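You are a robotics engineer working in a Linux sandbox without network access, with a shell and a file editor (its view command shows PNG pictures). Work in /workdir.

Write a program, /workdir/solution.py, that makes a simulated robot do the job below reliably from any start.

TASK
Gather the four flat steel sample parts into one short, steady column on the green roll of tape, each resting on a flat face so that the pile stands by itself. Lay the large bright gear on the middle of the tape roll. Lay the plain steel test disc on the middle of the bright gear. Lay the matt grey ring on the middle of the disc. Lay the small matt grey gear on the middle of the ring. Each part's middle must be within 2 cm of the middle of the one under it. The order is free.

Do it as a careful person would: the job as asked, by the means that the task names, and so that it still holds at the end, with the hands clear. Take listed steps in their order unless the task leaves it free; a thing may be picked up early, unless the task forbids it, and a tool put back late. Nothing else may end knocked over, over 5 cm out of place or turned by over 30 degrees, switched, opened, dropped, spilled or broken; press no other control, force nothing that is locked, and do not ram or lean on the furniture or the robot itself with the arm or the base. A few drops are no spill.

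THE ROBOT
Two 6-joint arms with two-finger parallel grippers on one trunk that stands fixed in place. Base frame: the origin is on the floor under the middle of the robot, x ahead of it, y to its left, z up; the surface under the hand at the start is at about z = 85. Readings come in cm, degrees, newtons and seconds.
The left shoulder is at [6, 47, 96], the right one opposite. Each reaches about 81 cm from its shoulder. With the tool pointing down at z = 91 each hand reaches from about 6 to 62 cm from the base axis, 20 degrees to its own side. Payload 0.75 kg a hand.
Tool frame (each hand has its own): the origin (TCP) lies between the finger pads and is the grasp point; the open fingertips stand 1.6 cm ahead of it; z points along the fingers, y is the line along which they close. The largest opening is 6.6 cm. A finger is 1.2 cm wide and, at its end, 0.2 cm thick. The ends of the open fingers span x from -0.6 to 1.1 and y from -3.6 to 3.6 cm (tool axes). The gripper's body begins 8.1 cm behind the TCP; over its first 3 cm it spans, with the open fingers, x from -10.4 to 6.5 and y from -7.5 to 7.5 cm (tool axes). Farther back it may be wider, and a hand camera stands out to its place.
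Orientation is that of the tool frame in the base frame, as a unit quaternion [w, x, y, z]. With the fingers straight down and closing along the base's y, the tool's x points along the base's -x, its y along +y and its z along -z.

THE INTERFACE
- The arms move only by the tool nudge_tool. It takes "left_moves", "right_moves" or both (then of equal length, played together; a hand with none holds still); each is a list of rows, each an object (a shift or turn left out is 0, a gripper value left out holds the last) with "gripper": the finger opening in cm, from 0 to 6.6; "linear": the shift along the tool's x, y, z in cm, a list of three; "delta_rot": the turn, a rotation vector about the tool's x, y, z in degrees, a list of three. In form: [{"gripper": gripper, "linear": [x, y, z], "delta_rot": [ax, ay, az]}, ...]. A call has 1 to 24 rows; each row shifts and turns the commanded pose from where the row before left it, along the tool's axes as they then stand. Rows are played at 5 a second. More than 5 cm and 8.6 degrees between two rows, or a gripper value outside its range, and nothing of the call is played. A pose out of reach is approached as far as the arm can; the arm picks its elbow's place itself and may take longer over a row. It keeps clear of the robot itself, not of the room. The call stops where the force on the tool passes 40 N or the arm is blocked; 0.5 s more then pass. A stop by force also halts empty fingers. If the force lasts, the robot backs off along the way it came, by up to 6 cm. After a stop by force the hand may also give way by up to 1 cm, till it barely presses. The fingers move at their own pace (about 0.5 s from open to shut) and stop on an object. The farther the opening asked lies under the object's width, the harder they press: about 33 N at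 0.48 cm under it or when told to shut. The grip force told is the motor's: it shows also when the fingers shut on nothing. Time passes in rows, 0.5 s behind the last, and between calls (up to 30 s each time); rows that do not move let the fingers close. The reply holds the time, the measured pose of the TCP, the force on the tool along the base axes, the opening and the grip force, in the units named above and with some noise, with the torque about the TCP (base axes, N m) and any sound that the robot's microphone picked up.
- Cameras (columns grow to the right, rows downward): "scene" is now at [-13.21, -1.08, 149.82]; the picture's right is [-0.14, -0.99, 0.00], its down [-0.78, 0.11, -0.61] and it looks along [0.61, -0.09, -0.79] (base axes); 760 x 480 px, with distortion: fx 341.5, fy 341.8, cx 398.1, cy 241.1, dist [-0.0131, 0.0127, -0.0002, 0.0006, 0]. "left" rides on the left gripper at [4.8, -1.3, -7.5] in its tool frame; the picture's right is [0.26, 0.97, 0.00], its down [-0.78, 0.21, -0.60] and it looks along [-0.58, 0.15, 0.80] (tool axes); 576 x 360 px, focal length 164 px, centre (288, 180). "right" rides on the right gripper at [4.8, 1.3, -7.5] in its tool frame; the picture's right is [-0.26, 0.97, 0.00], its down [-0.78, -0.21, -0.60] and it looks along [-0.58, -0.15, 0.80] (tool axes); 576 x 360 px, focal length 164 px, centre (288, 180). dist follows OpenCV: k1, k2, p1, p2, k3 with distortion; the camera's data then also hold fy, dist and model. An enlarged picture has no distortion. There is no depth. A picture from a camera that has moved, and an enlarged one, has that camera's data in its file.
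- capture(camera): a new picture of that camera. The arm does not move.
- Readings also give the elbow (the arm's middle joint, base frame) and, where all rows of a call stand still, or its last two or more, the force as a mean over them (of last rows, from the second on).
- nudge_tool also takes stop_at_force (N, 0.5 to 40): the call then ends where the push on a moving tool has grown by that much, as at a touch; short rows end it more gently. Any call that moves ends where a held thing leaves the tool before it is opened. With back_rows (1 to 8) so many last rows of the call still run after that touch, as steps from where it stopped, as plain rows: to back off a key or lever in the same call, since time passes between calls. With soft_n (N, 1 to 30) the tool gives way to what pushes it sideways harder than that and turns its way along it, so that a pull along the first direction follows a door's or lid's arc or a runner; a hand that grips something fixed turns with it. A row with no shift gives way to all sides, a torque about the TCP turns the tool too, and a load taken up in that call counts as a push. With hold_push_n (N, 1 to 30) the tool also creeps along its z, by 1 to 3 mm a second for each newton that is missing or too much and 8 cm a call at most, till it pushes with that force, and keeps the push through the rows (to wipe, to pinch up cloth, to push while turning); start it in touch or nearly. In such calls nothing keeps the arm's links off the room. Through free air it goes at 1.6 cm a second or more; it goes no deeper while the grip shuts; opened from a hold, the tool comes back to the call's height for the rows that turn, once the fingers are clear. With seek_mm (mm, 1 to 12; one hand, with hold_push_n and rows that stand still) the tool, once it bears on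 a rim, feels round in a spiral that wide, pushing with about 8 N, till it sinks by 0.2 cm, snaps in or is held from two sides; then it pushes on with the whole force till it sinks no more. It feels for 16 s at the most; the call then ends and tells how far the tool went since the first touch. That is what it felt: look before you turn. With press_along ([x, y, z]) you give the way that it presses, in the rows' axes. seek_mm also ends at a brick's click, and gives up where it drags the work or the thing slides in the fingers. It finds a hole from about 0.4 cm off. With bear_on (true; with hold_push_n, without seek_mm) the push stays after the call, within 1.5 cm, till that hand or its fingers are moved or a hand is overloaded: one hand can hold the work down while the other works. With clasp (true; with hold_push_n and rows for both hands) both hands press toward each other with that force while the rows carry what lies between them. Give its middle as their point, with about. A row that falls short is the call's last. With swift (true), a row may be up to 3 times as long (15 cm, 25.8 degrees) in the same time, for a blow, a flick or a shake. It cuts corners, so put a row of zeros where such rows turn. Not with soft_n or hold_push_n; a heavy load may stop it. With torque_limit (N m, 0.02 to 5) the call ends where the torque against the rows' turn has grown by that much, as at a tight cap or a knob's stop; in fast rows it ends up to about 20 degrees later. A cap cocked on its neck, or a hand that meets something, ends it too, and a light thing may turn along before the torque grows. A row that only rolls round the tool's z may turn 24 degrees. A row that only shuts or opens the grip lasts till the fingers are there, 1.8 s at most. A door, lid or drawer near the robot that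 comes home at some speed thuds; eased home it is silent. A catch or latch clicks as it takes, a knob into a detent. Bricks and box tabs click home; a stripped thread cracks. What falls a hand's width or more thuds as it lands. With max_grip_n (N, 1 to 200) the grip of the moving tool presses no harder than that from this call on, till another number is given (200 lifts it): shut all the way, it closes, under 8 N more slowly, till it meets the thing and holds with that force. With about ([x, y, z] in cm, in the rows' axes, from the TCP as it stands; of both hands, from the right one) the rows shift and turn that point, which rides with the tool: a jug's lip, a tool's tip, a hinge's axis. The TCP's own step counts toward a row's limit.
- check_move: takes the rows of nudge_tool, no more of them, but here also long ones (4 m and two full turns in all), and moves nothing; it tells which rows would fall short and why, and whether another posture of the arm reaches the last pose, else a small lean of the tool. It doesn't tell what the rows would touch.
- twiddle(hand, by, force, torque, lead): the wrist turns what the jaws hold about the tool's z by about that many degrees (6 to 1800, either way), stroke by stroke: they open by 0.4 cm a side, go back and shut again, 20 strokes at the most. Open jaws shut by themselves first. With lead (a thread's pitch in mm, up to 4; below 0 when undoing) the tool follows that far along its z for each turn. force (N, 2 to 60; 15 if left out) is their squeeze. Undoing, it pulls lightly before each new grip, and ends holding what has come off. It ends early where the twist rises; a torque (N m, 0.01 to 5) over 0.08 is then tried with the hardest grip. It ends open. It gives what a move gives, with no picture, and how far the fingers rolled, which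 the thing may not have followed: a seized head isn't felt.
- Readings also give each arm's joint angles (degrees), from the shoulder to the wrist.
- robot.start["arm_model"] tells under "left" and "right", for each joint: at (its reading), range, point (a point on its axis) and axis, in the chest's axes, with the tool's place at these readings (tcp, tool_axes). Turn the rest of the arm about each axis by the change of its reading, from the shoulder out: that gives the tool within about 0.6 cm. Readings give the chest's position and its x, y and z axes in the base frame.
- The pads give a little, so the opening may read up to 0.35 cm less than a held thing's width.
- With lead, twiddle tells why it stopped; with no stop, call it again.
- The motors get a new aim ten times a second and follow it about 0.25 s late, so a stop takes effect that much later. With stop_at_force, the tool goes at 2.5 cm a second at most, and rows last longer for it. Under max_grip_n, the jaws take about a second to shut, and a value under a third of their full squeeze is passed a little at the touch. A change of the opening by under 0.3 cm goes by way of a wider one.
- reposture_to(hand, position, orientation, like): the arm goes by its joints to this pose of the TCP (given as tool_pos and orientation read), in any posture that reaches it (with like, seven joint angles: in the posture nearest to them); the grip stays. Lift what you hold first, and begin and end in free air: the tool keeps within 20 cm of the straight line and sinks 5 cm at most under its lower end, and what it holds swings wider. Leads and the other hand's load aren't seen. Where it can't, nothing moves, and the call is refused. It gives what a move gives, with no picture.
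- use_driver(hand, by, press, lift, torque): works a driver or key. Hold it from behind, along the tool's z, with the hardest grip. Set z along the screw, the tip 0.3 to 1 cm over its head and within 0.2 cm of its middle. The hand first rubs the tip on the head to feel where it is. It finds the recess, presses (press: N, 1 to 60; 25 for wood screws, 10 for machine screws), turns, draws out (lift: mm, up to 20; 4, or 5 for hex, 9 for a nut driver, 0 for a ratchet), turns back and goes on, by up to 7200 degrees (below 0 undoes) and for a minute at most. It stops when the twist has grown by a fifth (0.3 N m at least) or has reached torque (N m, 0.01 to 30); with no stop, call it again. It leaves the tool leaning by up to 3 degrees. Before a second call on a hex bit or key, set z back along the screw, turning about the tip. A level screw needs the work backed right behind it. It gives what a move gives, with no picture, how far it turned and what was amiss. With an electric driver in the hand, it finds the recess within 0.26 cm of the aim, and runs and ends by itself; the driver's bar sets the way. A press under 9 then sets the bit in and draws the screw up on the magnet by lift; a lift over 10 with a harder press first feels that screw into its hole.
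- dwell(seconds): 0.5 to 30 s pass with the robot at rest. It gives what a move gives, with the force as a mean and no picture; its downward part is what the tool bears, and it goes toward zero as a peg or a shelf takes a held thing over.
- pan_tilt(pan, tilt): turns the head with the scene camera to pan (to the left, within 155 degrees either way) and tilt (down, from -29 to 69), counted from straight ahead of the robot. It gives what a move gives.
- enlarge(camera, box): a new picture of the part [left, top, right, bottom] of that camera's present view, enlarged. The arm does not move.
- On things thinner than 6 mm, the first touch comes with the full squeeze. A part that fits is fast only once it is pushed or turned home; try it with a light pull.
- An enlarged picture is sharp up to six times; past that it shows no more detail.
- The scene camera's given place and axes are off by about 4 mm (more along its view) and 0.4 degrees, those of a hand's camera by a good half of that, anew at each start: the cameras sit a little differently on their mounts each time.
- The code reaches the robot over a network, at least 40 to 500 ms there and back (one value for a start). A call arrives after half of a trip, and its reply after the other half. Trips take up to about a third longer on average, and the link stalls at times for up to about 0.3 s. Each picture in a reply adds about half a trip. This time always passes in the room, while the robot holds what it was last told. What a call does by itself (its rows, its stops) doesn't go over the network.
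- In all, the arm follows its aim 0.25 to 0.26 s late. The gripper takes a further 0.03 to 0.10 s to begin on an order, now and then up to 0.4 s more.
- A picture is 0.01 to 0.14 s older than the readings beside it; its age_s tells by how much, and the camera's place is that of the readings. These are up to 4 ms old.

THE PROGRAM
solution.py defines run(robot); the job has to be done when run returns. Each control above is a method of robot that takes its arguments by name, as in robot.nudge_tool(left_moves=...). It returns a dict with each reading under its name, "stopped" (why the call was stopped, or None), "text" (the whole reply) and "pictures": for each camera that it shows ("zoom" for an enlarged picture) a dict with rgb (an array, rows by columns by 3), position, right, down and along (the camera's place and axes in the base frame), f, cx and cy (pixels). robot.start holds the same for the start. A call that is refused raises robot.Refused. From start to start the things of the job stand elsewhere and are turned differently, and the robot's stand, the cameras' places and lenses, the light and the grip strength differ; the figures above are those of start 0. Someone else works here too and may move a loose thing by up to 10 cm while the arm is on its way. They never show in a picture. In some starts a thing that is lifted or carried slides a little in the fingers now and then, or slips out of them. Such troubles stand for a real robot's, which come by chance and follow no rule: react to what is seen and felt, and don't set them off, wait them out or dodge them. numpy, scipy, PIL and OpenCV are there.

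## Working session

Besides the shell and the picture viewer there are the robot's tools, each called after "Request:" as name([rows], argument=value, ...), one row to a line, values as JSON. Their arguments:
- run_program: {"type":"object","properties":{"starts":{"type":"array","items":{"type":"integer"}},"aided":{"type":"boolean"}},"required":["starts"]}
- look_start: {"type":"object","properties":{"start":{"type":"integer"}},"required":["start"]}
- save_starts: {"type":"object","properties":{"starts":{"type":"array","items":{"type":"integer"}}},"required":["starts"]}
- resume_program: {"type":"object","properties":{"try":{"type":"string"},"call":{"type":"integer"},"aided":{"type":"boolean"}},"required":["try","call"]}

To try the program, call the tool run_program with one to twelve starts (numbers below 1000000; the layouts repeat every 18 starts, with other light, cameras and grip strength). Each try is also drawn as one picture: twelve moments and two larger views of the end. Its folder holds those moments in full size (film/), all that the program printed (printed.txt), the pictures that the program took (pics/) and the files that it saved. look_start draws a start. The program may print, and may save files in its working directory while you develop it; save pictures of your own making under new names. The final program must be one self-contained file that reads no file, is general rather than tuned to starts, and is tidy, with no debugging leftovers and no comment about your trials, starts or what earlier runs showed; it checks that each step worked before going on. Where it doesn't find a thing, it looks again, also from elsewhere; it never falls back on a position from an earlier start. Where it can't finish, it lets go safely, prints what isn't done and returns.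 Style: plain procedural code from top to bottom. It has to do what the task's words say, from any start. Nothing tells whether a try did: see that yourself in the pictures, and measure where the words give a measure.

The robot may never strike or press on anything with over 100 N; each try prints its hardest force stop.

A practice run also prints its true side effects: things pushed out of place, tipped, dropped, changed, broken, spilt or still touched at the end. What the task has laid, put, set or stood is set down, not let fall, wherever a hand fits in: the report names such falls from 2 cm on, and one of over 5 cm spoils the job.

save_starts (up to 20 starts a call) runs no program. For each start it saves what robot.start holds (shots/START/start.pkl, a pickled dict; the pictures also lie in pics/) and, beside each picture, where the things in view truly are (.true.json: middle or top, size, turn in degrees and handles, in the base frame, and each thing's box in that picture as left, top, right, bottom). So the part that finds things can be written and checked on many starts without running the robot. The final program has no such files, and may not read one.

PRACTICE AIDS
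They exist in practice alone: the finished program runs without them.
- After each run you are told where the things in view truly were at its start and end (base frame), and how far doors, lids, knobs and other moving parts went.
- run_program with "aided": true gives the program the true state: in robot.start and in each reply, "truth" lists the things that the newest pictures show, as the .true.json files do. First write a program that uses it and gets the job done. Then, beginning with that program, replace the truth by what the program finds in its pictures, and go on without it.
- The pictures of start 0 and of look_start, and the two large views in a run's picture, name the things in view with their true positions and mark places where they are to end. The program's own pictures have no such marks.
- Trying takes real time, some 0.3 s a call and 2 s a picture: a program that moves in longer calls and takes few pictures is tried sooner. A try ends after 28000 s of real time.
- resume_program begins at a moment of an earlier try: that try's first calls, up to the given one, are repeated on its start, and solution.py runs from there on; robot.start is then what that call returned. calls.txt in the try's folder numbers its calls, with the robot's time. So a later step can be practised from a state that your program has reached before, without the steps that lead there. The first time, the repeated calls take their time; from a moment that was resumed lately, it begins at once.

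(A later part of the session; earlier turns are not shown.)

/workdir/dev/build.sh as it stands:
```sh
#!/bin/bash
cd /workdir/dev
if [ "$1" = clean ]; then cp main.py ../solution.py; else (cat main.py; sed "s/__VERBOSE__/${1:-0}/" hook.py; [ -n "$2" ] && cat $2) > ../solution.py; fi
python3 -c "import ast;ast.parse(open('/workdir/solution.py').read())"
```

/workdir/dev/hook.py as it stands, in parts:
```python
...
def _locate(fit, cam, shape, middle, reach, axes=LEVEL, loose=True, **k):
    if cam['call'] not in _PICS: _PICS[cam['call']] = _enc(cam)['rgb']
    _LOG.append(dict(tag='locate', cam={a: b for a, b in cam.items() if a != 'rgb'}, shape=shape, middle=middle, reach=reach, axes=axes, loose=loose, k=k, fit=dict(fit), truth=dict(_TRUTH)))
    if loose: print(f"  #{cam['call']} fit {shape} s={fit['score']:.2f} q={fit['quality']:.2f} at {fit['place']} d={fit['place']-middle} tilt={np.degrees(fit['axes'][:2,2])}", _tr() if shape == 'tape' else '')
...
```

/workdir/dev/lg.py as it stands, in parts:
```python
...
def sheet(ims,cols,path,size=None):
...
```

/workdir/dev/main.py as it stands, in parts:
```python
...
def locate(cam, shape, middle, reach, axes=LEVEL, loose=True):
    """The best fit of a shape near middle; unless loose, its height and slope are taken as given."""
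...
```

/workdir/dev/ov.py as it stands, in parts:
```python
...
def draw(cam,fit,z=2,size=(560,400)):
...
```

```bash
cd /workdir/dev; sed -n 420,900p main.py
```

```text
    swing = turn_of(lie.T @ axes)
    count = 1 + int(max(np.linalg.norm(tcp - start) / 4.8, np.linalg.norm(swing) / 8.3))
    arm["aim"] = tcp, axes
    return [dict(linear=((tcp - start) / count @ lie @ turn(swing * k / count)).tolist(),
                 delta_rot=(swing / count).tolist()) for k in range(count)]


def sag(joints):
    """What must be added to the joint angles to make up for the arm's weight."""
    return np.array([0, -0.1 - 0.02 * joints[1], 0.1, 0, -0.95, 0])


def move(robot, arm, poses, pace=2.5):
    """Take the fingertips through the poses, leading each joint by what its friction holds it back."""
    path, tip, axes = [arm["joints"]], arm["tip"], arm["axes"]
    for goal, lie in poses:
        swing = turn_of(lie @ axes.T)
        count = 1 + int(max(np.linalg.norm(goal - tip) / pace, np.linalg.norm(swing) / 6))
        for share in np.arange(1, count + 1) / count:
            read = arm["skew"].T @ turn(share * swing) @ axes
            path.append(inverse(arm, tip + share * (goal - tip) - read @ TIP, read, path[-1]))
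        tip, axes = goal, lie
    path = [joints + sag(joints) for joints in path]
    rest = (arm["lag_up"] + arm["lag_down"]) / 2
    rows, run, lead = [], np.zeros(6), rest
    for before, after in zip(path, path[1:]):
        run = np.where(run * (after - before) < 0, 0, run) + after - before
        lead = np.where(run > 0.04, arm["lag_up"], np.where(run < -0.04, arm["lag_down"], lead))
        rows += (rows_to(arm, before + lead) if not rows else []) + rows_to(arm, after + lead)
    if not play(robot, arm, rows + [{}] * 3 + rows_to(arm, path[-1] + rest)):
        return False
    arm["debug"] = run, path[-1] + lead - arm["joints"], is_holding(arm), path[-1] - sag(arm["joints"]) - arm["joints"]
    short = np.clip(path[-1] - sag(arm["joints"]) - arm["joints"], -0.8, 0.8) * (FRICTION_LAG > 0)
    arm["lag_up"] = arm["lag_up"] + 0.5 * short * (run > 0.04)
    arm["lag_down"] = arm["lag_down"] + 0.5 * short * (run < -0.04)
    return True


def set_fingers(robot, arm, opening):
    play(robot, arm, [dict(gripper=opening), {}, {}])


def is_holding(arm):
    return 3.0 < arm["opening"] < 4.5


def park(robot, arm):
    spot = np.array([40, 0.94 * arm["shoulder"][1], BENCH + 14])
    raised = at_height(arm["tip"], max(arm["tip"][2], BENCH + HEIGHTS.sum() + 2.5))
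    move(robot, arm, [(raised, arm["axes"]), (spot, leaning(0, LEANS[0]))], pace=3.5)


# The hand cameras

def hand_picture(robot, arm, points):
    offset, lie = arm["mount"]
    seat = offset - arm["mount_error"] - TIP
    cam = moved_camera(arm["camera"], arm["tip"] + arm["axes"] @ seat, arm["axes"] @ lie)
    cam = enlarged(robot, arm["hand"], cam, points)
    axes = camera_axes(cam) @ lie.T
    note_pose(arm, cam["position"] - axes @ offset, axes)
    return moved_camera(cam, arm["tip"] + arm["axes"] @ seat, arm["axes"] @ lie)


def finger_outline(opening):
    """Points and tangents of the fingertips' edges, in tool axes from TIP."""
    edges = np.array([[(-0.97, 0, 0), (0, 0, 0)], [(-0.97, 0, 0), (-1.67, 0.19, -2)],
                      [(0.075, 0.42, -0.4), (0.34, 1.09, -1.8)]]) + (0, opening / 2, 0)
    edges = np.vstack([edges, edges * (1, -1, 1)])
    shares = np.linspace(0.1, 0.9, 12)
    points = np.vstack([edges[:, 0] + share * (edges[:, 1] - edges[:, 0]) for share in shares])
    return points, np.tile(unit(edges[:, 1] - edges[:, 0]), (len(shares), 1))


def calibrate(robot, arm):
    """Find how the camera sits on its mount from where it sees the fingertips."""
    points, tangents = finger_outline(arm["opening"])
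    cam = hand_picture(robot, arm, arm["tip"] + 1.15 * points @ arm["axes"].T)
    guesses = [arm["tip"] + arm["axes"] @ shift for shift in itertools.product((-0.3, 0, 0.3), repeat=3)]
    fits = [refine(cam, points, tangents, guess, arm["axes"], (1, 1, 1, 0.01, 0.01, 0.01)) for guess in guesses]
    best = max(fits, key=lambda fit: fit["quality"])
    if best["quality"] > 0.6:
        arm["mount_error"] = arm["mount_error"] + (best["place"] - arm["tip"]) @ arm["axes"]
    return best["quality"] > 0.6


def sight(arm, cam, shape, place, reach):
    """The place of a level thing as the hand camera sees it; its apparent slope corrects the hand's."""
    fit = locate(cam, shape, place, reach)
    if fit["quality"] < (0.25 if shape == "tape" else 0.4) or slope_of(fit["axes"]) > 12:
        return None
    fix = levelling(fit["axes"][:, 2])
    arm["skew"], arm["axes"] = fix @ arm["skew"], fix @ arm["axes"]
    return arm["tip"] + fix @ (fit["place"] - arm["tip"])


# Planning a grasp

def stretch(arm, tip, axes):
    """How far the wrist is from the shoulder."""
    length = np.linalg.norm(np.subtract(arm["model"]["tcp"], arm["model"]["point"][5]))
    return np.linalg.norm(tip - axes @ (TIP + length * UP) - arm["shoulder"])


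def hand_points():
    """Points on the open fingers, the camera and the gripper's body, in tool axes from TIP."""
    points = []
    for side in (-1, 1):
        for back in np.arange(0, 10, 0.75):
            for x in (min(0.2 * back, 2), -0.5, max(-1 - 0.35 * back, -3.5)):
                points += [(x, side * y, -back) for y in (OPEN / 2, min(OPEN / 2 + 0.25 + 0.5 * back, 7.5))]
        points += [(x, side * y, z) for x in (2.5, 4, 5.7) for y in (0, 1.5, 3) for z in (-8.3, -9.7, -12)]
    return np.array(points)


def clearance(bench, foot, axes):
    """How much room the open hand has round a part that stands at foot."""
    points = foot + hand_points() @ axes.T
    others = bench["clutter"][apart(bench["clutter"], foot) > 3.8]
    gaps = [np.hypot(cKDTree(others[:, :2]).query(points[:, :2])[0], np.maximum(points[:, 2] - BENCH - 2, 0))]
    if foot[2] < bench["tape"][2] - 0.1:
        for radius, top in ((3.1, bench["tape"]), (2.4, bench["top"]["place"])):
            gaps.append(np.maximum(apart(points, top) - radius, points[:, 2] - top[2]) - 0.3)
    return np.min(gaps)


def facing(arm, place, lean, swing=0):
    return leaning(bearing(place - arm["shoulder"]) + swing, lean)


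def goal_stretch(arm, goal, lean):
    return stretch(arm, goal + 3 * UP, facing(arm, goal, lean))


def plan_grasp(arms, bench, part, goal):
    """The arm and hand axes that reach both the part and the goal with most room for the fingers."""
    place = part["place"]
    plans = []
    for arm, lean, swing in itertools.product(arms, LEANS, range(-60, 61, 10)):
        axes = facing(arm, place, lean, swing)
        longest = max(stretch(arm, place + 5 * UP, axes), goal_stretch(arm, goal, lean))
        if stretch(arm, place, axes) > LEAST_STRETCH and longest < FULL_STRETCH:
            room = min(clearance(bench, place - SHAPES[part["shape"]]["height"] * UP, axes), 1.2)
            cost = 0.3 * max(longest - EASY_STRETCH, 0) + 0.01 * longest + 0.04 * lean + 0.012 * abs(swing) - 1.5 * room
            plans.append((cost, arm, axes))
    return min(plans, key=lambda plan: plan[0])[1:] if plans else None


def free_spot(arms, arm, bench):
    """A clear spot on the bench, well away from the tape, from which some arm can reach the pile."""
    lean, goal = 180 - slope_of(arm["axes"]), bench["top"]["place"]
    builders = [other for other in arms if goal_stretch(other, goal, LEANS[-1]) < FULL_STRETCH]
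    options = []
    for x, y in itertools.product(bench["edge"] + np.arange(5, 21, 2), range(-36, 37, 2)):
        spot = np.array([x, y, BENCH])
        if 25 < goal_stretch(arm, spot + 3 * UP, lean) < EASY_STRETCH:
            beyond = min((goal_stretch(other, spot + 3 * UP, LEANS[-2]) for other in builders), default=0)
            cost = 4 * max(7 - apart(bench["clutter"], spot).min(), 0) + 2 * max(beyond - EASY_STRETCH, 0)
            options.append((cost + max(18 - apart(spot, goal), 0) + 0.05 * apart(spot, arm["tip"]), spot))
    return min(options, key=lambda option: option[0])[1]


# Picking and laying

def pick(robot, arm, part, axes):
    """Close the fingers on a part; returns what is known of it in the hand, or None."""
    shape, place = part["shape"], part["place"]
    height = SHAPES[shape]["height"]
    depth = min(0.75, height if place[2] - height < BENCH + 1 else 0.65 * height)
    hover = at_height(place, max(place[2] + 5, BENCH + 6.6))
    if not move(robot, arm, [(hover, axes)], pace=3.5):
        return None
    for above, reach in ((2.0, 3.0), (0.5, 1.5), (-depth, 1.0)):
        cam = hand_picture(robot, arm, cage(place, 2.3 + reach, height, 0))
        place = sight(arm, cam, shape, place, reach)
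        if place is None or not move(robot, arm, [(place + above * UP, axes)], pace=1):
            return None
    for _ in range(3):
        cam = hand_picture(robot, arm, cage(place, 3.3, height, 0))
        place = sight(arm, cam, shape, place, 1.0)
        if place is None:
            return None
        if abs(place[2] - depth - arm["tip"][2]) < 0.12 and apart(place, arm["tip"]) < 0.22:
            break
        move(robot, arm, [(place - depth * UP, axes)], pace=0.5)
    set_fingers(robot, arm, 0)
    if not is_holding(arm):
        return None
    return dict(shape=shape, height=height, offset=(place - arm["tip"]) @ arm["axes"] * (1, 0, 1), axes=arm["axes"].T,
                height_error=place[2] - part["place"][2])


def held_place(arm, held):
    return arm["tip"] + arm["axes"] @ held["offset"]


def carry(robot, arm, held, foot, above):
    """Lift the held part and bring it over the place where it is to stand."""
    axes = turn([0, 0, bearing(foot - arm["shoulder"]) - bearing(arm["axes"][:, 2])]) @ arm["axes"]
    over = foot + (held["height"] + held["height_error"] + above) * UP - axes @ held["offset"]
    level = max(over[2], arm["tip"][2] + 1.5)
    poses = [(at_height(arm["tip"], level), arm["axes"]), (at_height(over, level), axes), (over, axes)]
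    return move(robot, arm, poses, pace=1.8) and is_holding(arm)


def lay(robot, arm, held, tape, top):
    """Lower the held part onto the pile by sight; True once it sits there."""
    shape, height = held["shape"], held["height"]
    seat = (top - tape) * (0.5, 0.5, 1) + height * UP
    tape = tape + held["height_error"] * UP
    if not carry(robot, arm, held, top, 2.5):
        return False
    axes, reach, above = arm["axes"], 3.0, 2.5
    for _ in range(10):
        place = held_place(arm, held)
        cam = hand_picture(robot, arm, np.vstack([cage(tape, 3.1 + reach / 2, 1.9, 0), cage(place, 2.6, height, 0.3)]))
        fit = locate(cam, shape, place, 1.0, arm["axes"] @ held["axes"])
        if fit["quality"] > 0.4:
            held.update(offset=(fit["place"] - arm["tip"]) @ arm["axes"], axes=arm["axes"].T @ fit["axes"])
        tape = sight(arm, cam, "tape", tape, reach)
        if tape is None:
            return False
        place, reach = held_place(arm, held), 1.2
        gap, centred = place[2] - tape[2] - seat[2], apart(place, tape + seat) < 0.5
        if centred and gap < (0.5 if above < 0 else 0.15):
            return True
        above = max(0.55 * gap - 0.45, -0.15) if centred else max(0.7 * gap, 0.8)
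        axes = levelling(axes @ held["axes"][:, 2]) @ axes
        if not move(robot, arm, [(tape + seat + above * UP - axes @ held["offset"], axes)], pace=0.5) or not is_holding(arm):
            return False
    return False


def set_aside(robot, arm, held, spot):
    """Lower the held part onto a free spot of the bench."""
    if carry(robot, arm, held, spot, 3.0):
        for above in (1.0, -0.25):
            drop = held_place(arm, held)[2] - held["height"] - held["height_error"] - spot[2] - above
            move(robot, arm, [(arm["tip"] - drop * UP, arm["axes"])], pace=0.5)


def next_job(bench):
    """The number of the part to take next, that part if it is in sight, and what it is to be laid on."""
    pile, top = bench["pile"], bench["top"]
    if pile and pile[-1] != len(pile):
        return pile[-1], top, None
    if apart(top["place"], bench["tape"]) > OFF_CENTRE:
        return pile[-1], top, at_height(bench["tape"], top["place"][2] - HEIGHTS[pile[-1]])
    return len(pile) + 1, bench["loose"].get(len(pile) + 1), top["place"]


def run(robot):
    arms = [new_arm(robot.start, hand) for hand in ("left", "right")]
    for arm in arms:
        park(robot, arm)
        calibrate(robot, arm)
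    memory = dict(carried=set())
    number, misses = 1, 0
    for _ in range(12):
        bench = look_at_bench(robot, memory, VIEWS[misses % len(VIEWS)])
        number, part, goal = next_job(bench) if bench else (number, None, None)
        if number == len(COLUMN):
            print("The column stands on the tape.")
            return
        plan = part and goal is not None and plan_grasp(arms, bench, part, goal)
        if part and not plan:
            goal, plan = None, plan_grasp(arms, bench, part, part["place"])
        if not plan or bench["margin"] < 0:
            misses += 1
            if misses == len(VIEWS):
                break
            continue
        misses = 0
        arm, axes = plan
        held = pick(robot, arm, part, axes)
        if held:
            memory["carried"].add(number)
            laid = goal is not None and lay(robot, arm, held, bench["tape"], goal)
            if not laid and is_holding(arm):
                set_aside(robot, arm, held, free_spot(arms, arm, bench))
        set_fingers(robot, arm, OPEN)
        park(robot, arm)
    print("Not done:", NAMES[number:])
```

```bash
cd /workdir/dev; sed -i '/arm\["debug"\]/d' main.py; ./build.sh clean; rm -f ../runs/00[1-5]*/log.pkl; du -sh ../runs; cat ev.sh ov.py stats.py lg.py
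```

```text
2.0G	../runs
#!/bin/bash
# brief events of runs with prefix $1
cd /workdir/runs; for r in $1_*; do echo "$r: $(grep -E "^(PLAN|PICK|LAY|ASIDE|BENCH|The col|Not done|Trace|calibrate .* False|SEARCH)| move .* False|out of reach" $r/printed.txt | sed -E "s/BENCH.*pile (\[[^]]*\]) (m=[-0-9.]*).*/\n   \1 \2/; s/PICK \(array.*/pick/; s/['(),]//g; s/PLAN //; s/LAY True/laid/" | cut -c1-100 | tr '\n' ' ' | sed 's/    \[/| [/g')"; done
import sys,glob,pickle,numpy as np,cv2
import main as M
from lg import sheet
_C={}
def log(run):
    if run not in _C: _C[run]=pickle.load(open(f'/workdir/runs/{run}/log.pkl','rb'))
    return _C[run]
def cam_of(run,e): return dict(e['cam'],rgb=cv2.imdecode(log(run)[1][e['cam']['call']],1))
def entry(run,call,shape): return [e for e in log(run)[0] if e['tag']=='locate' and e['cam']['call']==call and e['shape']==shape][0]
def draw(cam,fit,z=2,size=(560,400)):
    p,t=M.outline(fit['shape'],(cam['position']-fit['place'])@fit['axes'])
    uv=M.project(cam,fit['place']+p@fit['axes'].T)
    z=min(size[0]/np.ptp(uv[:,0]),size[1]/np.ptp(uv[:,1]))/1.3
    c=(uv.min(0)+uv.max(0))/2; o=np.array(size)/2-c*z
    im=cv2.warpAffine(cam['rgb'],np.array([[z,0,o[0]+z/2-.5],[0,z,o[1]+z/2-.5]]),size,flags=cv2.INTER_CUBIC)
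    for q in uv*z+o: cv2.circle(im,(int(q[0]),int(q[1])),1,(255,0,0),-1)
    cv2.putText(im,f"q={fit['quality']:.2f}",(5,20),0,0.6,(255,255,0),2)
    return im
if __name__=='__main__':
    ims=[]
    for a in sys.argv[1:]:
        run,call,shape=a.split(':');e=entry(run,int(call),shape)
        ims.append(draw(cam_of(run,e),e['fit']))
    sheet(ims,3,'../pics/a.png')
import sys,glob,re,pickle,numpy as np
np.set_printoptions(precision=2,suppress=True,linewidth=200)
N=['insulating tape','bright gear','test disc','matt ring','matt gear']; H=[1.9,1,.5,1.2,1]
from collections import defaultdict
S=defaultdict(list)
for pre in sys.argv[1:]:
  for r in sorted(glob.glob(f'../runs/{pre}_*')):
    L,P=pickle.load(open(r+'/log.pkl','rb'))
    tapecalls={e['cam']['call'] for e in L if e['tag']=='locate' and e['shape']=='tape' and e['loose']}
    for e in L:
        if e['tag']=='bench': first=True;firstp=True;n=len(e['pile'])+1;S['margin%d'%(n-1)].append(e['margin'])
        if e['tag']=='locate' and e['loose'] and e['cam']['position'][2]<130:
            f=e['fit'];tilt=np.degrees(np.arccos(min(1,f['axes'][:,2]@e['axes'][:,2])));d=f['place']-e['middle']
            if e['shape']=='tape':
                S['tape q'].append(f['quality'])
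                if first and e['truth']:
                    S['arrive gap'].append(e['truth'][N[min(n,4)]]['centre'][2]-H[min(n,4)]/2-85-sum(H[:n]));S['tape1 dxy'].append(np.hypot(*d[:2]));S['tape1 dz'].append(d[2]);S['tape1 tilt'].append(tilt)
                if not first: S['tapeN tilt'].append(tilt);S['tapeN d'].append(np.linalg.norm(d))
                first=False
            elif e['cam']['call'] in tapecalls:
                S['held q '+e['shape']].append(f['quality']);S['held d'].append(np.linalg.norm(d));S['held tilt'].append(tilt)
                if np.linalg.norm(d)>0.4 or tilt>4 or f['quality']<0.4: print(r[8:],e['cam']['call'],'held',e['shape'],d,round(tilt,1),round(f['quality'],2))
            else:
                S['pick q '+e['shape']].append(f['quality'])
                if f['quality']>0.4:
                    k='pick1' if firstp else 'pickN'
                    S[k+' dxy'].append(np.hypot(*d[:2]));S[k+' dz'].append(d[2]);S[k+' tilt'].append(tilt)
                    if not firstp and tilt>3: print(r[8:],e['cam']['call'],'pick',e['shape'],d,round(tilt,1),round(f['quality'],2))
                firstp=False
for k in sorted(S): print(k.ljust(12),len(S[k]),np.percentile(S[k],[0,2,10,50,90,98,100]))
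import pickle, cv2, numpy as np
def load(path):
    L=pickle.load(open(path+'/log.pkl','rb'))
    for e in L:
        for c in e['r']['pictures'].values():
            c['rgb']=cv2.imdecode(c['rgb'],1)
        e['T']={t['name']:t for t in e['r'].get('truth',[]) or []}
        P=list(e['r']['pictures'].values())
        e['c']=P[0] if P else None
    return L
def sheet(ims,cols,path,size=None):
    if size: ims=[cv2.resize(i,size,interpolation=cv2.INTER_AREA) for i in ims]
    h=max(i.shape[0] for i in ims);w=max(i.shape[1] for i in ims)
    W=np.zeros((h*((len(ims)+cols-1)//cols),w*cols,3),np.uint8)
    for j,i in enumerate(ims):
        if i.ndim==2:i=np.dstack([i]*3)
        W[j//cols*h:j//cols*h+i.shape[0],j%cols*w:j%cols*w+i.shape[1]]=i
    cv2.imwrite(path,W[...,::-1])
```

Request:
run_program(starts=[28,29])

```text
start 28: the program ran to its end; ended at 553 s after 330 calls; force stops 0; side effects: none; picture: runs/008_start28/film.png
truly, at the start (base frame, cm): bright gear middle [42.5, -8.8, 85.5], turned -140.0 degrees; insulating tape middle [45.0, -1.0, 85.9], turned -90.0 degrees; test disc middle [30.4, -12.9, 85.2], turned 107.0 degrees; matt ring middle [33.7, 26.5, 85.6], turned 109.0 degrees; matt gear middle [42.3, 9.2, 85.5], turned -42.0 degrees; finished parts tray middle [56.3, 16.0, 86.1], turned -90.0 degrees; raw parts tray middle [56.5, 45.0, 86.1], turned -90.0 degrees; nut middle [55.0, -11.0, 85.4], turned -90.0 degrees
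truly, at the end (base frame, cm): bright gear middle [44.9, -1.1, 87.4], turned -137.0 degrees; insulating tape middle [45.0, -1.0, 85.9], turned -90.0 degrees; test disc middle [45.0, -0.9, 88.1], turned 92.0 degrees; matt ring middle [44.8, -1.1, 89.0], turned 109.0 degrees; matt gear middle [42.3, 9.2, 85.5], turned -42.0 degrees; raw parts tray middle [56.5, 45.0, 86.1], turned -90.0 degrees; test disc tray middle [58.5, -36.0, 85.9], turned -90.0 degrees; reject tray middle [58.0, -60.0, 86.5], turned -90.0 degrees; nail brush middle [55.0, 67.0, 86.7], turned -10.0 degrees; finished parts tray middle [56.3, 16.0, 86.1], turned -90.0 degrees; rubber stamp middle [58.0, -75.0, 88.9], turned -82.0 degrees; zero count button middle [78.4, -43.5, 92.5], slid to -0.0 (shut 0.0, open 0.4); nut middle [55.0, -11.0, 85.4], turned -90.0 degrees; cell lamp switch middle [78.2, -50.5, 92.7], turned to 90.0 degrees (shut 0.0, open 90.0); stop button middle [78.4, -36.5, 92.5], slid to -0.0 (shut 0.0, open 0.4); reset button middle [78.4, -57.5, 92.5], slid to -0.0 (shut 0.0, open 0.4)
truly, parts that move: pressure knob turns from 0 (shut) to 320 (open) degrees: 240 at the start, 240 to 240 on the way, 240 at the end; zero count button slides from 0 (shut) to 4 (open) mm: -0 at the start, -0 to -0 on the way, -0 at the end; cell lamp switch turns from 0 (shut) to 90 (open) degrees: 90 at the start, 90 to 90 on the way, 90 at the end; stop button slides from 0 (shut) to 4 (open) mm: -0 at the start, -0 to -0 on the way, -0 at the end; start button slides from 0 (shut) to 4 (open) mm: -0 at the start, -0 to -0 on the way, -0 at the end; reset button slides from 0 (shut) to 4 (open) mm: -0 at the start, -0 to -0 on the way, -0 at the end; top tool cabinet drawer slides from 0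 (shut) to 375 (open) mm: 0 at the start, 0 to 0 on the way, 0 at the end
Not done: ['matt ring', 'matt gear']

start 29: the program ran to its end; ended at 204 s after 151 calls; force stops 0; side effects: none; picture: runs/008_start29/film.png
truly, at the start (base frame, cm): bright gear middle [49.1, -8.8, 85.5], turned 121.0 degrees; insulating tape middle [45.0, -1.0, 85.9], turned -90.0 degrees; test disc middle [28.6, 0.9, 85.2], turned 123.0 degrees; matt ring middle [35.1, 4.7, 85.6], turned 2.0 degrees; matt gear middle [44.1, 7.4, 85.5], turned 84.0 degrees; finished parts tray middle [56.3, 16.0, 86.1], turned -90.0 degrees; rubber stamp middle [58.0, -75.0, 88.9], turned -82.0 degrees; reject tray middle [58.0, -60.0, 86.5], turned -90.0 degrees; job card pad middle [57.0, -86.0, 85.4], turned -93.0 degrees; nut middle [55.0, -11.0, 85.4], turned -90.0 degrees; raw parts tray middle [56.5, 45.0, 86.1], turned -90.0 degrees; steel shaft middle [54.6, -103.6, 89.5], turned -90.0 degrees; top tool cabinet drawer middle [41.3, -68.0, 63.8], slid to 0.0 (shut 0.0, open 37.5)
truly, at the end (base frame, cm): bright gear middle [44.7, -0.8, 87.4], turned 117.0 degrees; insulating tape middle [45.0, -1.0, 85.9], turned -90.0 degrees; test disc middle [44.6, -0.7, 88.1], turned 102.0 degrees; matt ring middle [44.4, -0.7, 89.0], turned -16.0 degrees; matt gear middle [44.8, -0.7, 90.1], turned 69.0 degrees; raw parts tray middle [56.5, 45.0, 86.1], turned -90.0 degrees; test disc tray middle [58.5, -36.0, 85.9], turned -90.0 degrees; reject tray middle [58.0, -60.0, 86.5], turned -90.0 degrees; nail brush middle [55.0, 67.0, 86.7], turned -10.0 degrees; finished parts tray middle [56.3, 16.0, 86.1], turned -90.0 degrees; rubber stamp middle [58.0, -75.0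, 88.9], turned -82.0 degrees; zero count button middle [78.3, -43.5, 92.5], slid to -0.0 (shut 0.0, open 0.4); nut middle [55.0, -11.0, 85.4], turned -90.0 degrees; cell lamp switch middle [78.2, -50.5, 92.7], turned to 90.0 degrees (shut 0.0, open 90.0); stop button middle [78.3, -36.5, 92.5], slid to -0.0 (shut 0.0, open 0.4); reset button middle [78.3, -57.5, 92.5], slid to -0.0 (shut 0.0, open 0.4)
truly, parts that move: top tool cabinet drawer slides from 0 (shut) to 375 (open) mm: 0 at the start, 0 to 0 on the way, 0 at the end; pressure knob turns from 0 (shut) to 320 (open) degrees: 240 at the start, 240 to 240 on the way, 240 at the end; zero count button slides from 0 (shut) to 4 (open) mm: -0 at the start, -0 to -0 on the way, -0 at the end; cell lamp switch turns from 0 (shut) to 90 (open) degrees: 90 at the start, 90 to 90 on the way, 90 at the end; stop button slides from 0 (shut) to 4 (open) mm: -0 at the start, -0 to -0 on the way, -0 at the end; reset button slides from 0 (shut) to 4 (open) mm: -0 at the start, -0 to -0 on the way, -0 at the end; start button slides from 0 (shut) to 4 (open) mm: -0 at the start, -0 to -0 on the way, -0 at the end; main switch turns from 0 (shut) to 90 (open) degrees: 90 at the start, 90 to 90 on the way, 90 at the end
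The column stands on the tape.
```

View /workdir/runs/008_start28/film.png

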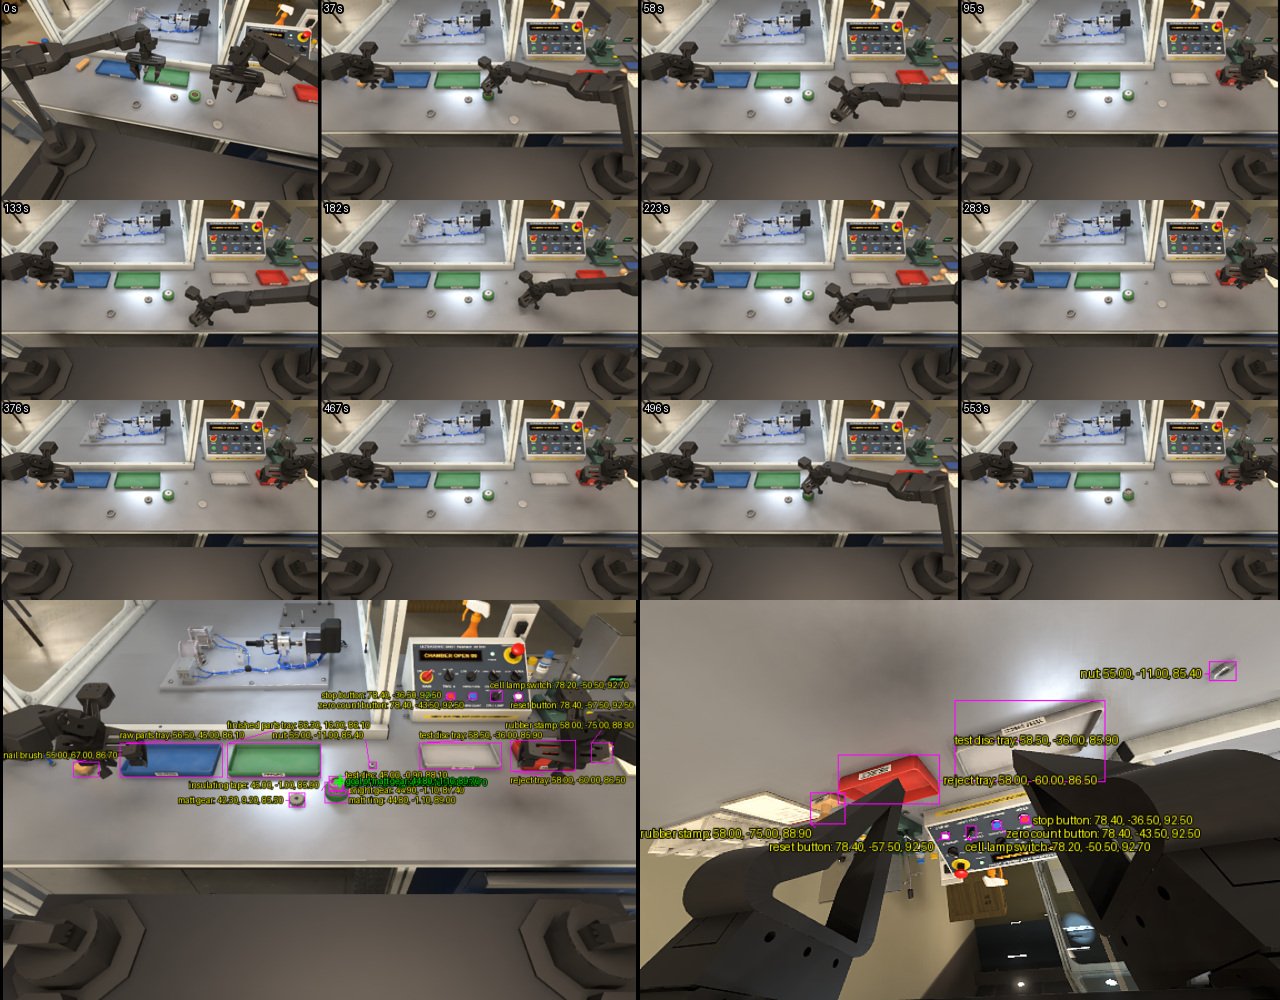

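```bash
cd /workdir/runs/008_start28; ls; ls pics | wc -l; ls pics | head -20; grep -n pan_tilt calls.txt | head -20; head -30 calls.txt
```

```text
calls.txt
film
film.png
pics
printed.txt
solution.py
310
000_left.json
000_left.png
000_right.json
000_right.png
000_scene.json
000_scene.png
002_zoom.json
002_zoom.png
005_zoom.json
005_zoom.png
007_scene.json
007_scene.png
008_zoom.json
008_zoom.png
009_zoom.json
009_zoom.png
010_zoom.json
010_zoom.png
011_zoom.json
011_zoom.png
5:5 9.8 s pan_tilt
32:32 50.4 s pan_tilt
59:59 96.7 s pan_tilt
86:86 143.1 s pan_tilt
113:113 189.1 s pan_tilt
140:140 235.0 s pan_tilt
167:167 282.3 s pan_tilt
194:194 329.1 s pan_tilt
221:221 375.3 s pan_tilt
248:248 420.9 s pan_tilt
275:275 467.5 s pan_tilt
303:303 509.6 s pan_tilt
1 3.3 s nudge_tool
2 3.5 s enlarge
3 7.9 s nudge_tool
4 8.2 s enlarge
5 9.8 s pan_tilt
6 10.1 s capture
7 10.4 s enlarge
8 11.3 s enlarge
9 12.3 s enlarge
10 13.3 s enlarge
11 17.4 s nudge_tool
12 17.6 s enlarge
13 20.5 s nudge_tool
14 20.8 s enlarge
15 23.3 s nudge_tool
16 23.5 s enlarge
17 25.9 s nudge_tool
18 26.1 s enlarge
19 28.3 s nudge_tool
20 28.6 s enlarge
21 31.0 s nudge_tool
22 31.3 s enlarge
23 33.0 s nudge_tool
24 36.6 s nudge_tool
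25 36.9 s enlarge
26 39.6 s nudge_tool
27 39.9 s enlarge
28 42.2 s nudge_tool
29 42.5 s enlarge
30 44.4 s nudge_tool
```

```bash
cd /workdir/dev; sed -n 32,60p ../runs/008_start28/calls.txt | tr '\n' ';'; python3 -c "
import cv2,glob
from lg import sheet
f=sorted(glob.glob('../runs/008_start28/pics/*_zoom.png'))
f=[x for x in f if 38<=int(x.split('/')[-1][:3])<=60]
print(f)
sheet([cv2.imread(x)[...,::-1] for x in f],4,'../pics/a.png',(384,240))
"
```

```text
32 50.4 s pan_tilt;33 50.8 s capture;34 51.1 s enlarge;35 52.0 s enlarge;36 53.0 s enlarge;37 53.9 s enlarge;38 57.9 s nudge_tool;39 58.1 s enlarge;40 61.1 s nudge_tool;41 61.4 s enlarge;42 63.7 s nudge_tool;43 64.0 s enlarge;44 66.3 s nudge_tool;45 66.5 s enlarge;46 68.7 s nudge_tool;47 68.9 s enlarge;48 71.0 s nudge_tool;49 71.3 s enlarge;50 73.4 s nudge_tool;51 74.9 s nudge_tool;52 79.9 s nudge_tool;53 80.2 s enlarge;54 84.8 s nudge_tool;55 87.4 s nudge_tool;56 89.9 s nudge_tool;57 91.4 s nudge_tool;58 95.5 s nudge_tool;59 96.7 s pan_tilt;60 97.2 s capture;['../runs/008_start28/pics/041_zoom.png', '../runs/008_start28/pics/042_zoom.png', '../runs/008_start28/pics/043_zoom.png', '../runs/008_start28/pics/044_zoom.png', '../runs/008_start28/pics/047_zoom.png', '../runs/008_start28/pics/049_zoom.png', '../runs/008_start28/pics/052_zoom.png', '../runs/008_start28/pics/054_zoom.png', '../runs/008_start28/pics/056_zoom.png', '../runs/008_start28/pics/059_zoom.png']
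```

View /workdir/pics/a.png

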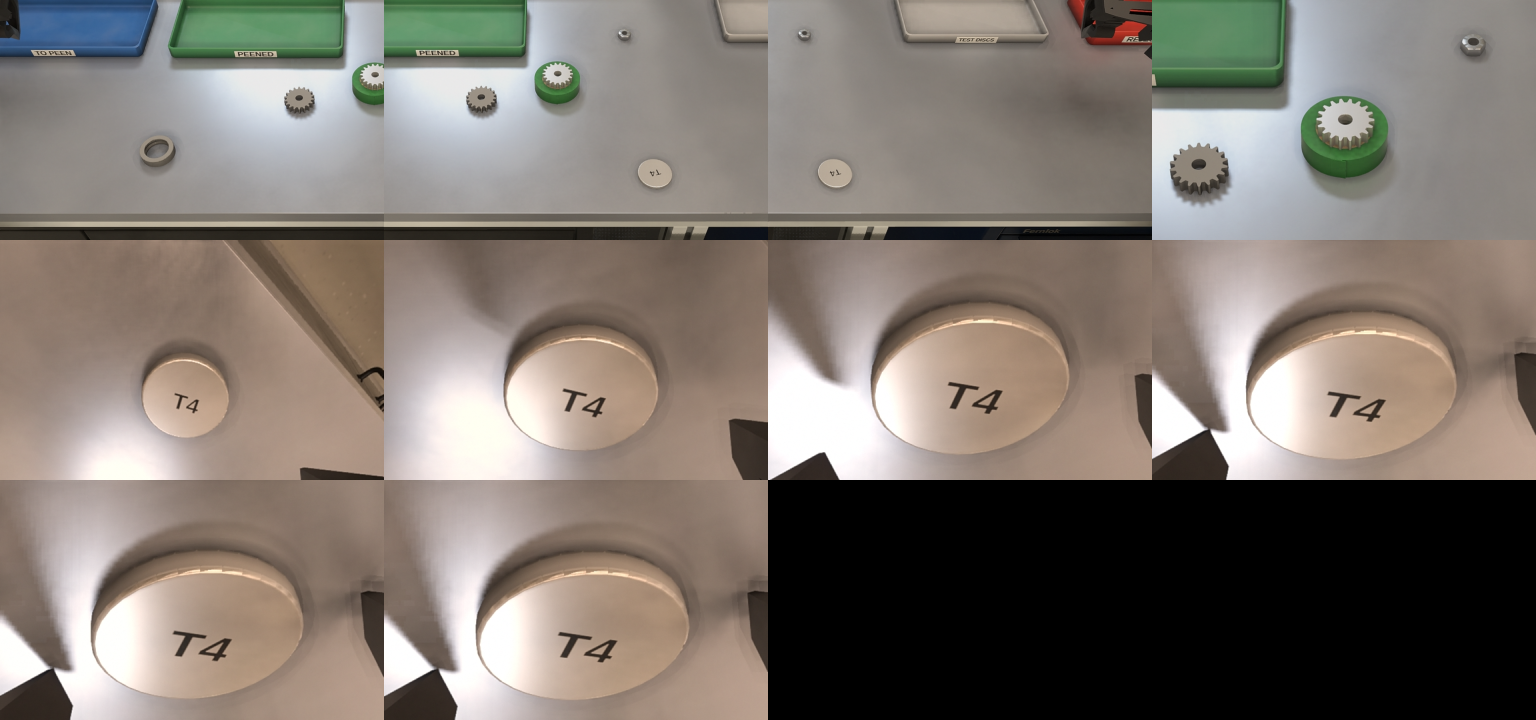

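```bash
cd /workdir/dev; sed -i "s/fit=dict(fit), truth/fit={a: b for a, b in fit.items() if a != 'cam'}, truth/" hook.py; ./build.sh 0;  python3 -c "
import cv2,glob
from lg import sheet
f=sorted(glob.glob('../runs/008_start28/pics/*.png'))
f=[x for x in f if 60<=int(x.split('/')[-1][:3])<=66]
print(f)
sheet([cv2.imread(x)[...,::-1] for x in f],3,'../pics/a.png',(512,320))
"
```

```text
['../runs/008_start28/pics/064_zoom.png']
```

View /workdir/pics/a.png

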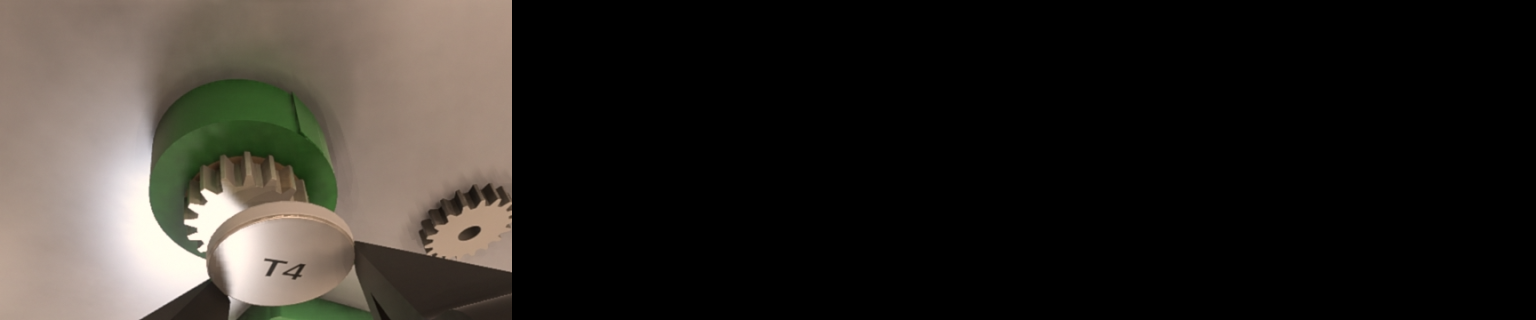

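Request:
run_program(starts=[28], aided=true)

```text
start 28: the program ran to its end; ended at 202 s after 131 calls; force stops 0; side effects: none; picture: runs/009_start28/film.png
truly, at the start (base frame, cm): bright gear middle [42.5, -8.8, 85.5], turned -140.0 degrees; insulating tape middle [45.0, -1.0, 85.9], turned -90.0 degrees; test disc middle [30.4, -12.9, 85.2], turned 107.0 degrees; matt ring middle [33.7, 26.5, 85.6], turned 109.0 degrees; matt gear middle [42.3, 9.2, 85.5], turned -42.0 degrees; finished parts tray middle [56.3, 16.0, 86.1], turned -90.0 degrees; raw parts tray middle [56.5, 45.0, 86.1], turned -90.0 degrees; nut middle [55.0, -11.0, 85.4], turned -90.0 degrees
truly, at the end (base frame, cm): bright gear middle [45.0, -1.0, 87.4], turned -137.0 degrees; insulating tape middle [45.0, -1.0, 85.9], turned -90.0 degrees; test disc middle [45.1, -1.0, 88.1], turned 121.0 degrees; matt ring middle [44.7, -0.8, 89.0], turned 109.0 degrees; matt gear middle [45.0, -1.2, 90.1], turned -47.0 degrees; raw parts tray middle [56.5, 45.0, 86.1], turned -90.0 degrees; test disc tray middle [58.5, -36.0, 85.9], turned -90.0 degrees; reject tray middle [58.0, -60.0, 86.5], turned -90.0 degrees; nail brush middle [55.0, 67.0, 86.7], turned -10.0 degrees; finished parts tray middle [56.3, 16.0, 86.1], turned -90.0 degrees; rubber stamp middle [58.0, -75.0, 88.9], turned -82.0 degrees; zero count button middle [78.4, -43.5, 92.5], slid to -0.0 (shut 0.0, open 0.4); nut middle [55.0, -11.0, 85.4], turned -90.0 degrees; cell lamp switch middle [78.2, -50.5, 92.7], turned to 90.0 degrees (shut 0.0, open 90.0); stop button middle [78.4, -36.5, 92.5], slid to -0.0 (shut 0.0, open 0.4); reset button middle [78.4, -57.5, 92.5], slid to -0.0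 (shut 0.0, open 0.4)
truly, parts that move: pressure knob turns from 0 (shut) to 320 (open) degrees: 240 at the start, 240 to 240 on the way, 240 at the end; zero count button slides from 0 (shut) to 4 (open) mm: -0 at the start, -0 to -0 on the way, -0 at the end; cell lamp switch turns from 0 (shut) to 90 (open) degrees: 90 at the start, 90 to 90 on the way, 90 at the end; stop button slides from 0 (shut) to 4 (open) mm: -0 at the start, -0 to -0 on the way, -0 at the end; start button slides from 0 (shut) to 4 (open) mm: -0 at the start, -0 to -0 on the way, -0 at the end; reset button slides from 0 (shut) to 4 (open) mm: -0 at the start, -0 to -0 on the way, -0 at the end; top tool cabinet drawer slides from 0 (shut) to 375 (open) mm: 0 at the start, 0 to 0 on the way, 0 at the end
.0, 87.4]/0 td[45.1, -1.0, 88.1]/0 mr[44.7, -0.8, 89.0]/0 mg[45.0, -1.2, 90.1]/0
LAY True
  #124 t=192.8 left w=6.56 g=0.0 F=[3.1, -3.3, -0.5] []
  #125 move left True to [40.   44.18 99.  ] err [-0.13 -0.05 -0.31] rot [-0.3  0.1 -0.2] elbow 125 w=6.56
BENCH #131 tape [44.51 -0.45 86.9 ] pile [1, 2, 3, 4] m=0.52 top [-0.01 -0.16  3.7 ] edge 25.0 [] 
      TRUE it[45.0, -1.0, 85.9]/0 bg[45.0, -1.0, 87.4]/0 td[45.1, -1.0, 88.1]/0 mr[44.7, -0.8, 89.0]/0 mg[45.0, -1.2, 90.1]/0
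The column stands on the tape.
----------------------------------------------------------------------------------------------------------------------------------------------------------------------------------------------------------------------------------------------------------------------------------------------------------------------------------------------------------------------------------------------------------------------------------------------------------------------------------------------------------------------------------------------------------------------------------------------------------------------------------------------------------------------------------------------------------------------------------------------------------------------------------------------------------------------------------------------------------------------------------------------------------------------------------------------------------------------------------------------------------------------------------------------------------------------------------------------------------------------------------------------------------------------------------------------------------------------------------------------------------------------------------------------------------------------------------------------------------------------------------------------------------------------------------------------------------------------------------------------------------------------------------------------------------------------------------------------------------------------------------------------------------------------------------------------------------------------------------------------------------------------------------------------------------------------------------------------------------------------------------------------------------------------------------------------------------------------------------------------------------------------------------------------------------------------
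```

```bash
cd /workdir/dev; grep -E "fit|PLAN" ../runs/009_start28/printed.txt | cut -c1-130 | sed -n 12,40p; cat ../runs/008_start28/pics/064_zoom.json; cat > t9.py <<'E'
import json,cv2,numpy as np,glob
import main as M
np.set_printoptions(precision=2,suppress=True)
def load(p):
    j=json.load(open(p+'.json')); c={k:(np.array(v) if isinstance(v,list) else v) for k,v in j.items()}
    c['rgb']=cv2.imread(p+'.png')[...,::-1].copy(); return c
if __name__=='__main__':
  for f in sorted(glob.glob('../runs/008_start28/pics/*_zoom.json')):
    c=load(f[:-5])
    if c['position'][2]<130 and np.hypot(*(c['position'][:2]-(45,-1)))<6:
        r=M.locate(c,'tape',np.array([45,-1,86.9]),3); print(f[-14:],round(r['score'],2),round(r['quality'],2),r['place'],np.degrees(r['axes'][:2,2]))
E
python3 t9.py
```

```text
  #30 fit gear s=0.64 q=0.70 at [44.75 -0.99 87.74] d=[-0.03 -0.11 -0.09] tilt=[0.43 0.24] 
  #30 fit tape s=0.36 q=0.40 at [44.89 -0.78 86.58] d=[-0.03  0.01  0.05] tilt=[ 0.01 -0.19] it[45.0, -1.0, 85.9]/0 bg[44.9, -1.2,
  #32 fit gear s=0.69 q=0.72 at [44.83 -0.85 87.64] d=[-0.06 -0.09 -0.07] tilt=[-0.04 -0.15] 
  #32 fit tape s=0.37 q=0.39 at [44.88 -0.79 86.58] d=[-0.01 -0.01  0.  ] tilt=[-0.18  0.18] it[45.0, -1.0, 85.9]/0 bg[45.0, -1.0,
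PLAN disc ('right', 'swing', 0, 'lean', 28, 'room', 14.02)
  #42 fit disc s=0.85 q=0.58 at [ 30.32 -12.7   85.34] d=[ 0.53 -0.26 -0.16] tilt=[-0.61  0.59] 
  #44 fit disc s=0.13 q=0.10 at [ 31.02 -13.95  85.46] d=[ 0.76 -1.31  0.13] tilt=[-3.99  1.39] 
PLAN disc ('right', 'swing', 0, 'lean', 28, 'room', 15.28)
  #54 fit disc s=0.83 q=0.54 at [ 33.91 -16.9   85.24] d=[ 0.51 -0.12 -0.26] tilt=[-0.33  2.03] 
  #56 fit disc s=0.87 q=0.70 at [ 33.95 -16.84  85.27] d=[ 0.08 -0.17  0.04] tilt=[ 2.08 -2.05] 
  #58 fit disc s=0.87 q=0.84 at [ 33.99 -16.96  85.21] d=[-0.03 -0.04 -0.08] tilt=[-0.42 -0.16] 
  #60 fit disc s=0.88 q=0.82 at [ 33.93 -16.94  85.25] d=[-0.05  0.02  0.04] tilt=[ 0.22 -0.41] 
  #62 fit disc s=0.86 q=0.80 at [ 33.93 -16.94  85.25] d=[ 0. -0. -0.] tilt=[ 0.02 -0.01] 
  #64 fit disc s=0.84 q=0.80 at [ 33.9  -16.97  85.23] d=[-0.03 -0.03 -0.02] tilt=[0.01 0.01] 
  #68 fit disc s=0.75 q=0.70 at [44.67 -0.98 90.35] d=[-0.01 -0.08  0.1 ] tilt=[0.02 0.22] 
  #68 fit tape s=0.38 q=0.40 at [45.01 -0.8  86.53] d=[ 0.52 -0.35 -0.1 ] tilt=[-0.83 -0.07] it[45.0, -1.0, 85.9]/0 bg[45.0, -1.0,
  #70 fit disc s=0.67 q=0.74 at [44.84 -1.05 88.37] d=[-0.08 -0.12 -0.05] tilt=[0.38 0.57] 
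  #70 fit tape s=0.41 q=0.39 at [44.89 -0.81 86.55] d=[-0.08 -0.01  0.03] tilt=[-0.13  0.09] it[45.0, -1.0, 85.9]/0 bg[45.0, -1.0,
  #72 fit disc s=0.67 q=0.72 at [45.01 -0.8  88.08] d=[ 0.01 -0.1  -0.09] tilt=[0.24 0.16] 
  #72 fit tape s=0.43 q=0.40 at [44.92 -0.78 86.55] d=[ 0.03  0.02 -0.01] tilt=[0.05 0.02] it[45.0, -1.0, 85.9]/0 bg[45.0, -1.0, 8
PLAN ring ('left', 'swing', 0, 'lean', 28, 'room', 12.91)
  #82 fit ring s=0.87 q=0.64 at [33.69 26.52 86.07] d=[ 0.62 -0.61 -0.13] tilt=[-1.23  0.92] 
  #84 fit ring s=0.79 q=0.66 at [33.63 26.71 86.21] d=[0.06 0.1  0.17] tilt=[ 0.81 -0.69] 
  #86 fit ring s=0.82 q=0.65 at [33.7  26.66 86.2 ] d=[ 0.04 -0.03 -0.01] tilt=[-0.25  0.16] 
  #88 fit ring s=0.85 q=0.61 at [33.7  26.71 86.19] d=[ 0.    0.05 -0.01] tilt=[-0.06  0.03] 
  #92 fit ring s=0.73 q=0.54 at [44.67 -0.68 91.85] d=[ 0.02 -0.14 -0.05] tilt=[-0.36  0.68] 
  #92 fit tape s=0.42 q=0.40 at [44.92 -0.88 86.84] d=[ 0.42 -0.43 -0.05] tilt=[ 1.22 -0.46] it[45.0, -1.0, 85.9]/0 bg[45.0, -1.0,
  #94 fit ring s=0.73 q=0.54 at [44.98 -1.07 90.49] d=[-0.09 -0.05  0.04] tilt=[-0.3  -0.19] 
  #94 fit tape s=0.45 q=0.39 at [45.   -0.92 86.84] d=[-0.02  0.   -0.01] tilt=[-0.31  0.35] it[45.0, -1.0, 85.9]/0 bg[45.0, -1.0,
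{"position": [37.93, -5.48, 95.54], "right": [-0.6106, 0.7877, 0.082], "down": [0.3926, 0.2112, 0.8952], "along": [0.6878, 0.5788, -0.4382], "f": 393.9, "cx": 334.8, "cy": 367.2, "age_s": 0.033}
```

```bash
cd /workdir/dev; sed -i 's/(45,-1)))<6/(45,-1)))<9.5/' t9.py; python3 t9.py
```

```text
/030_zoom.json 0.57 0.56 [45.63 -0.78 86.58] [-2.15  1.78]
/032_zoom.json 0.56 0.46 [45.55 -0.72 86.55] [-2.22  1.93]
/035_zoom.json 0.32 0.39 [45.48 -0.69 86.57] [-2.19  1.88]
/064_zoom.json 0.31 0.23 [44.72 -1.01 86.27] [ 4.62 -4.  ]
/098_zoom.json 0.33 0.2 [44.75 -1.05 86.25] [ 1.46 -0.54]
/130_zoom.json 0.36 0.21 [44.76 -1.06 86.1 ] [4.34 1.5 ]
/160_zoom.json 0.31 0.21 [44.79 -1.04 86.21] [ 2.83 -1.08]
/191_zoom.json 0.33 0.21 [44.64 -1.11 86.28] [ 5.42 -1.4 ]
/220_zoom.json 0.31 0.19 [44.78 -1.03 86.33] [-0.57 -1.26]
/249_zoom.json 0.32 0.19 [44.77 -1.08 86.25] [ 1.48 -0.59]
/278_zoom.json 0.3 0.21 [44.74 -1.02 86.16] [ 3.55 -1.46]
/307_zoom.json 0.38 0.2 [44.68 -1.12 86.31] [ 2.74 -0.49]
/336_zoom.json 0.28 0.33 [45.53 -0.79 86.76] [-1.81 -0.14]
/338_zoom.json 0.35 0.41 [45.55 -0.73 86.58] [-2.26  1.93]
/340_zoom.json 0.34 0.4 [45.53 -0.72 86.56] [-2.27  1.98]
/363_zoom.json 0.39 0.37 [44.86 -0.65 86.78] [-0.09  0.36]
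/365_zoom.json 0.42 0.38 [44.85 -0.66 86.78] [0.2  0.26]
/367_zoom.json 0.42 0.38 [44.88 -0.63 86.78] [0.1  0.32]
/369_zoom.json 0.41 0.41 [44.88 -0.61 86.8 ] [0.11 0.26]
```

```bash
cd /workdir/dev; cat > t10.py <<'E'
from t9 import *
from ov import draw,sheet
ims=[]
for n in ('064','220','336','035','340','369'):
    c=load(f'../runs/008_start28/pics/{n}_zoom')
    r=M.locate(c,'tape',np.array([45,-1,86.9]),3)
    ims.append(draw(c,r,size=(520,480)))
sheet(ims,3,'../pics/a.png')
E
python3 t10.py
```

```text
(no output)
```

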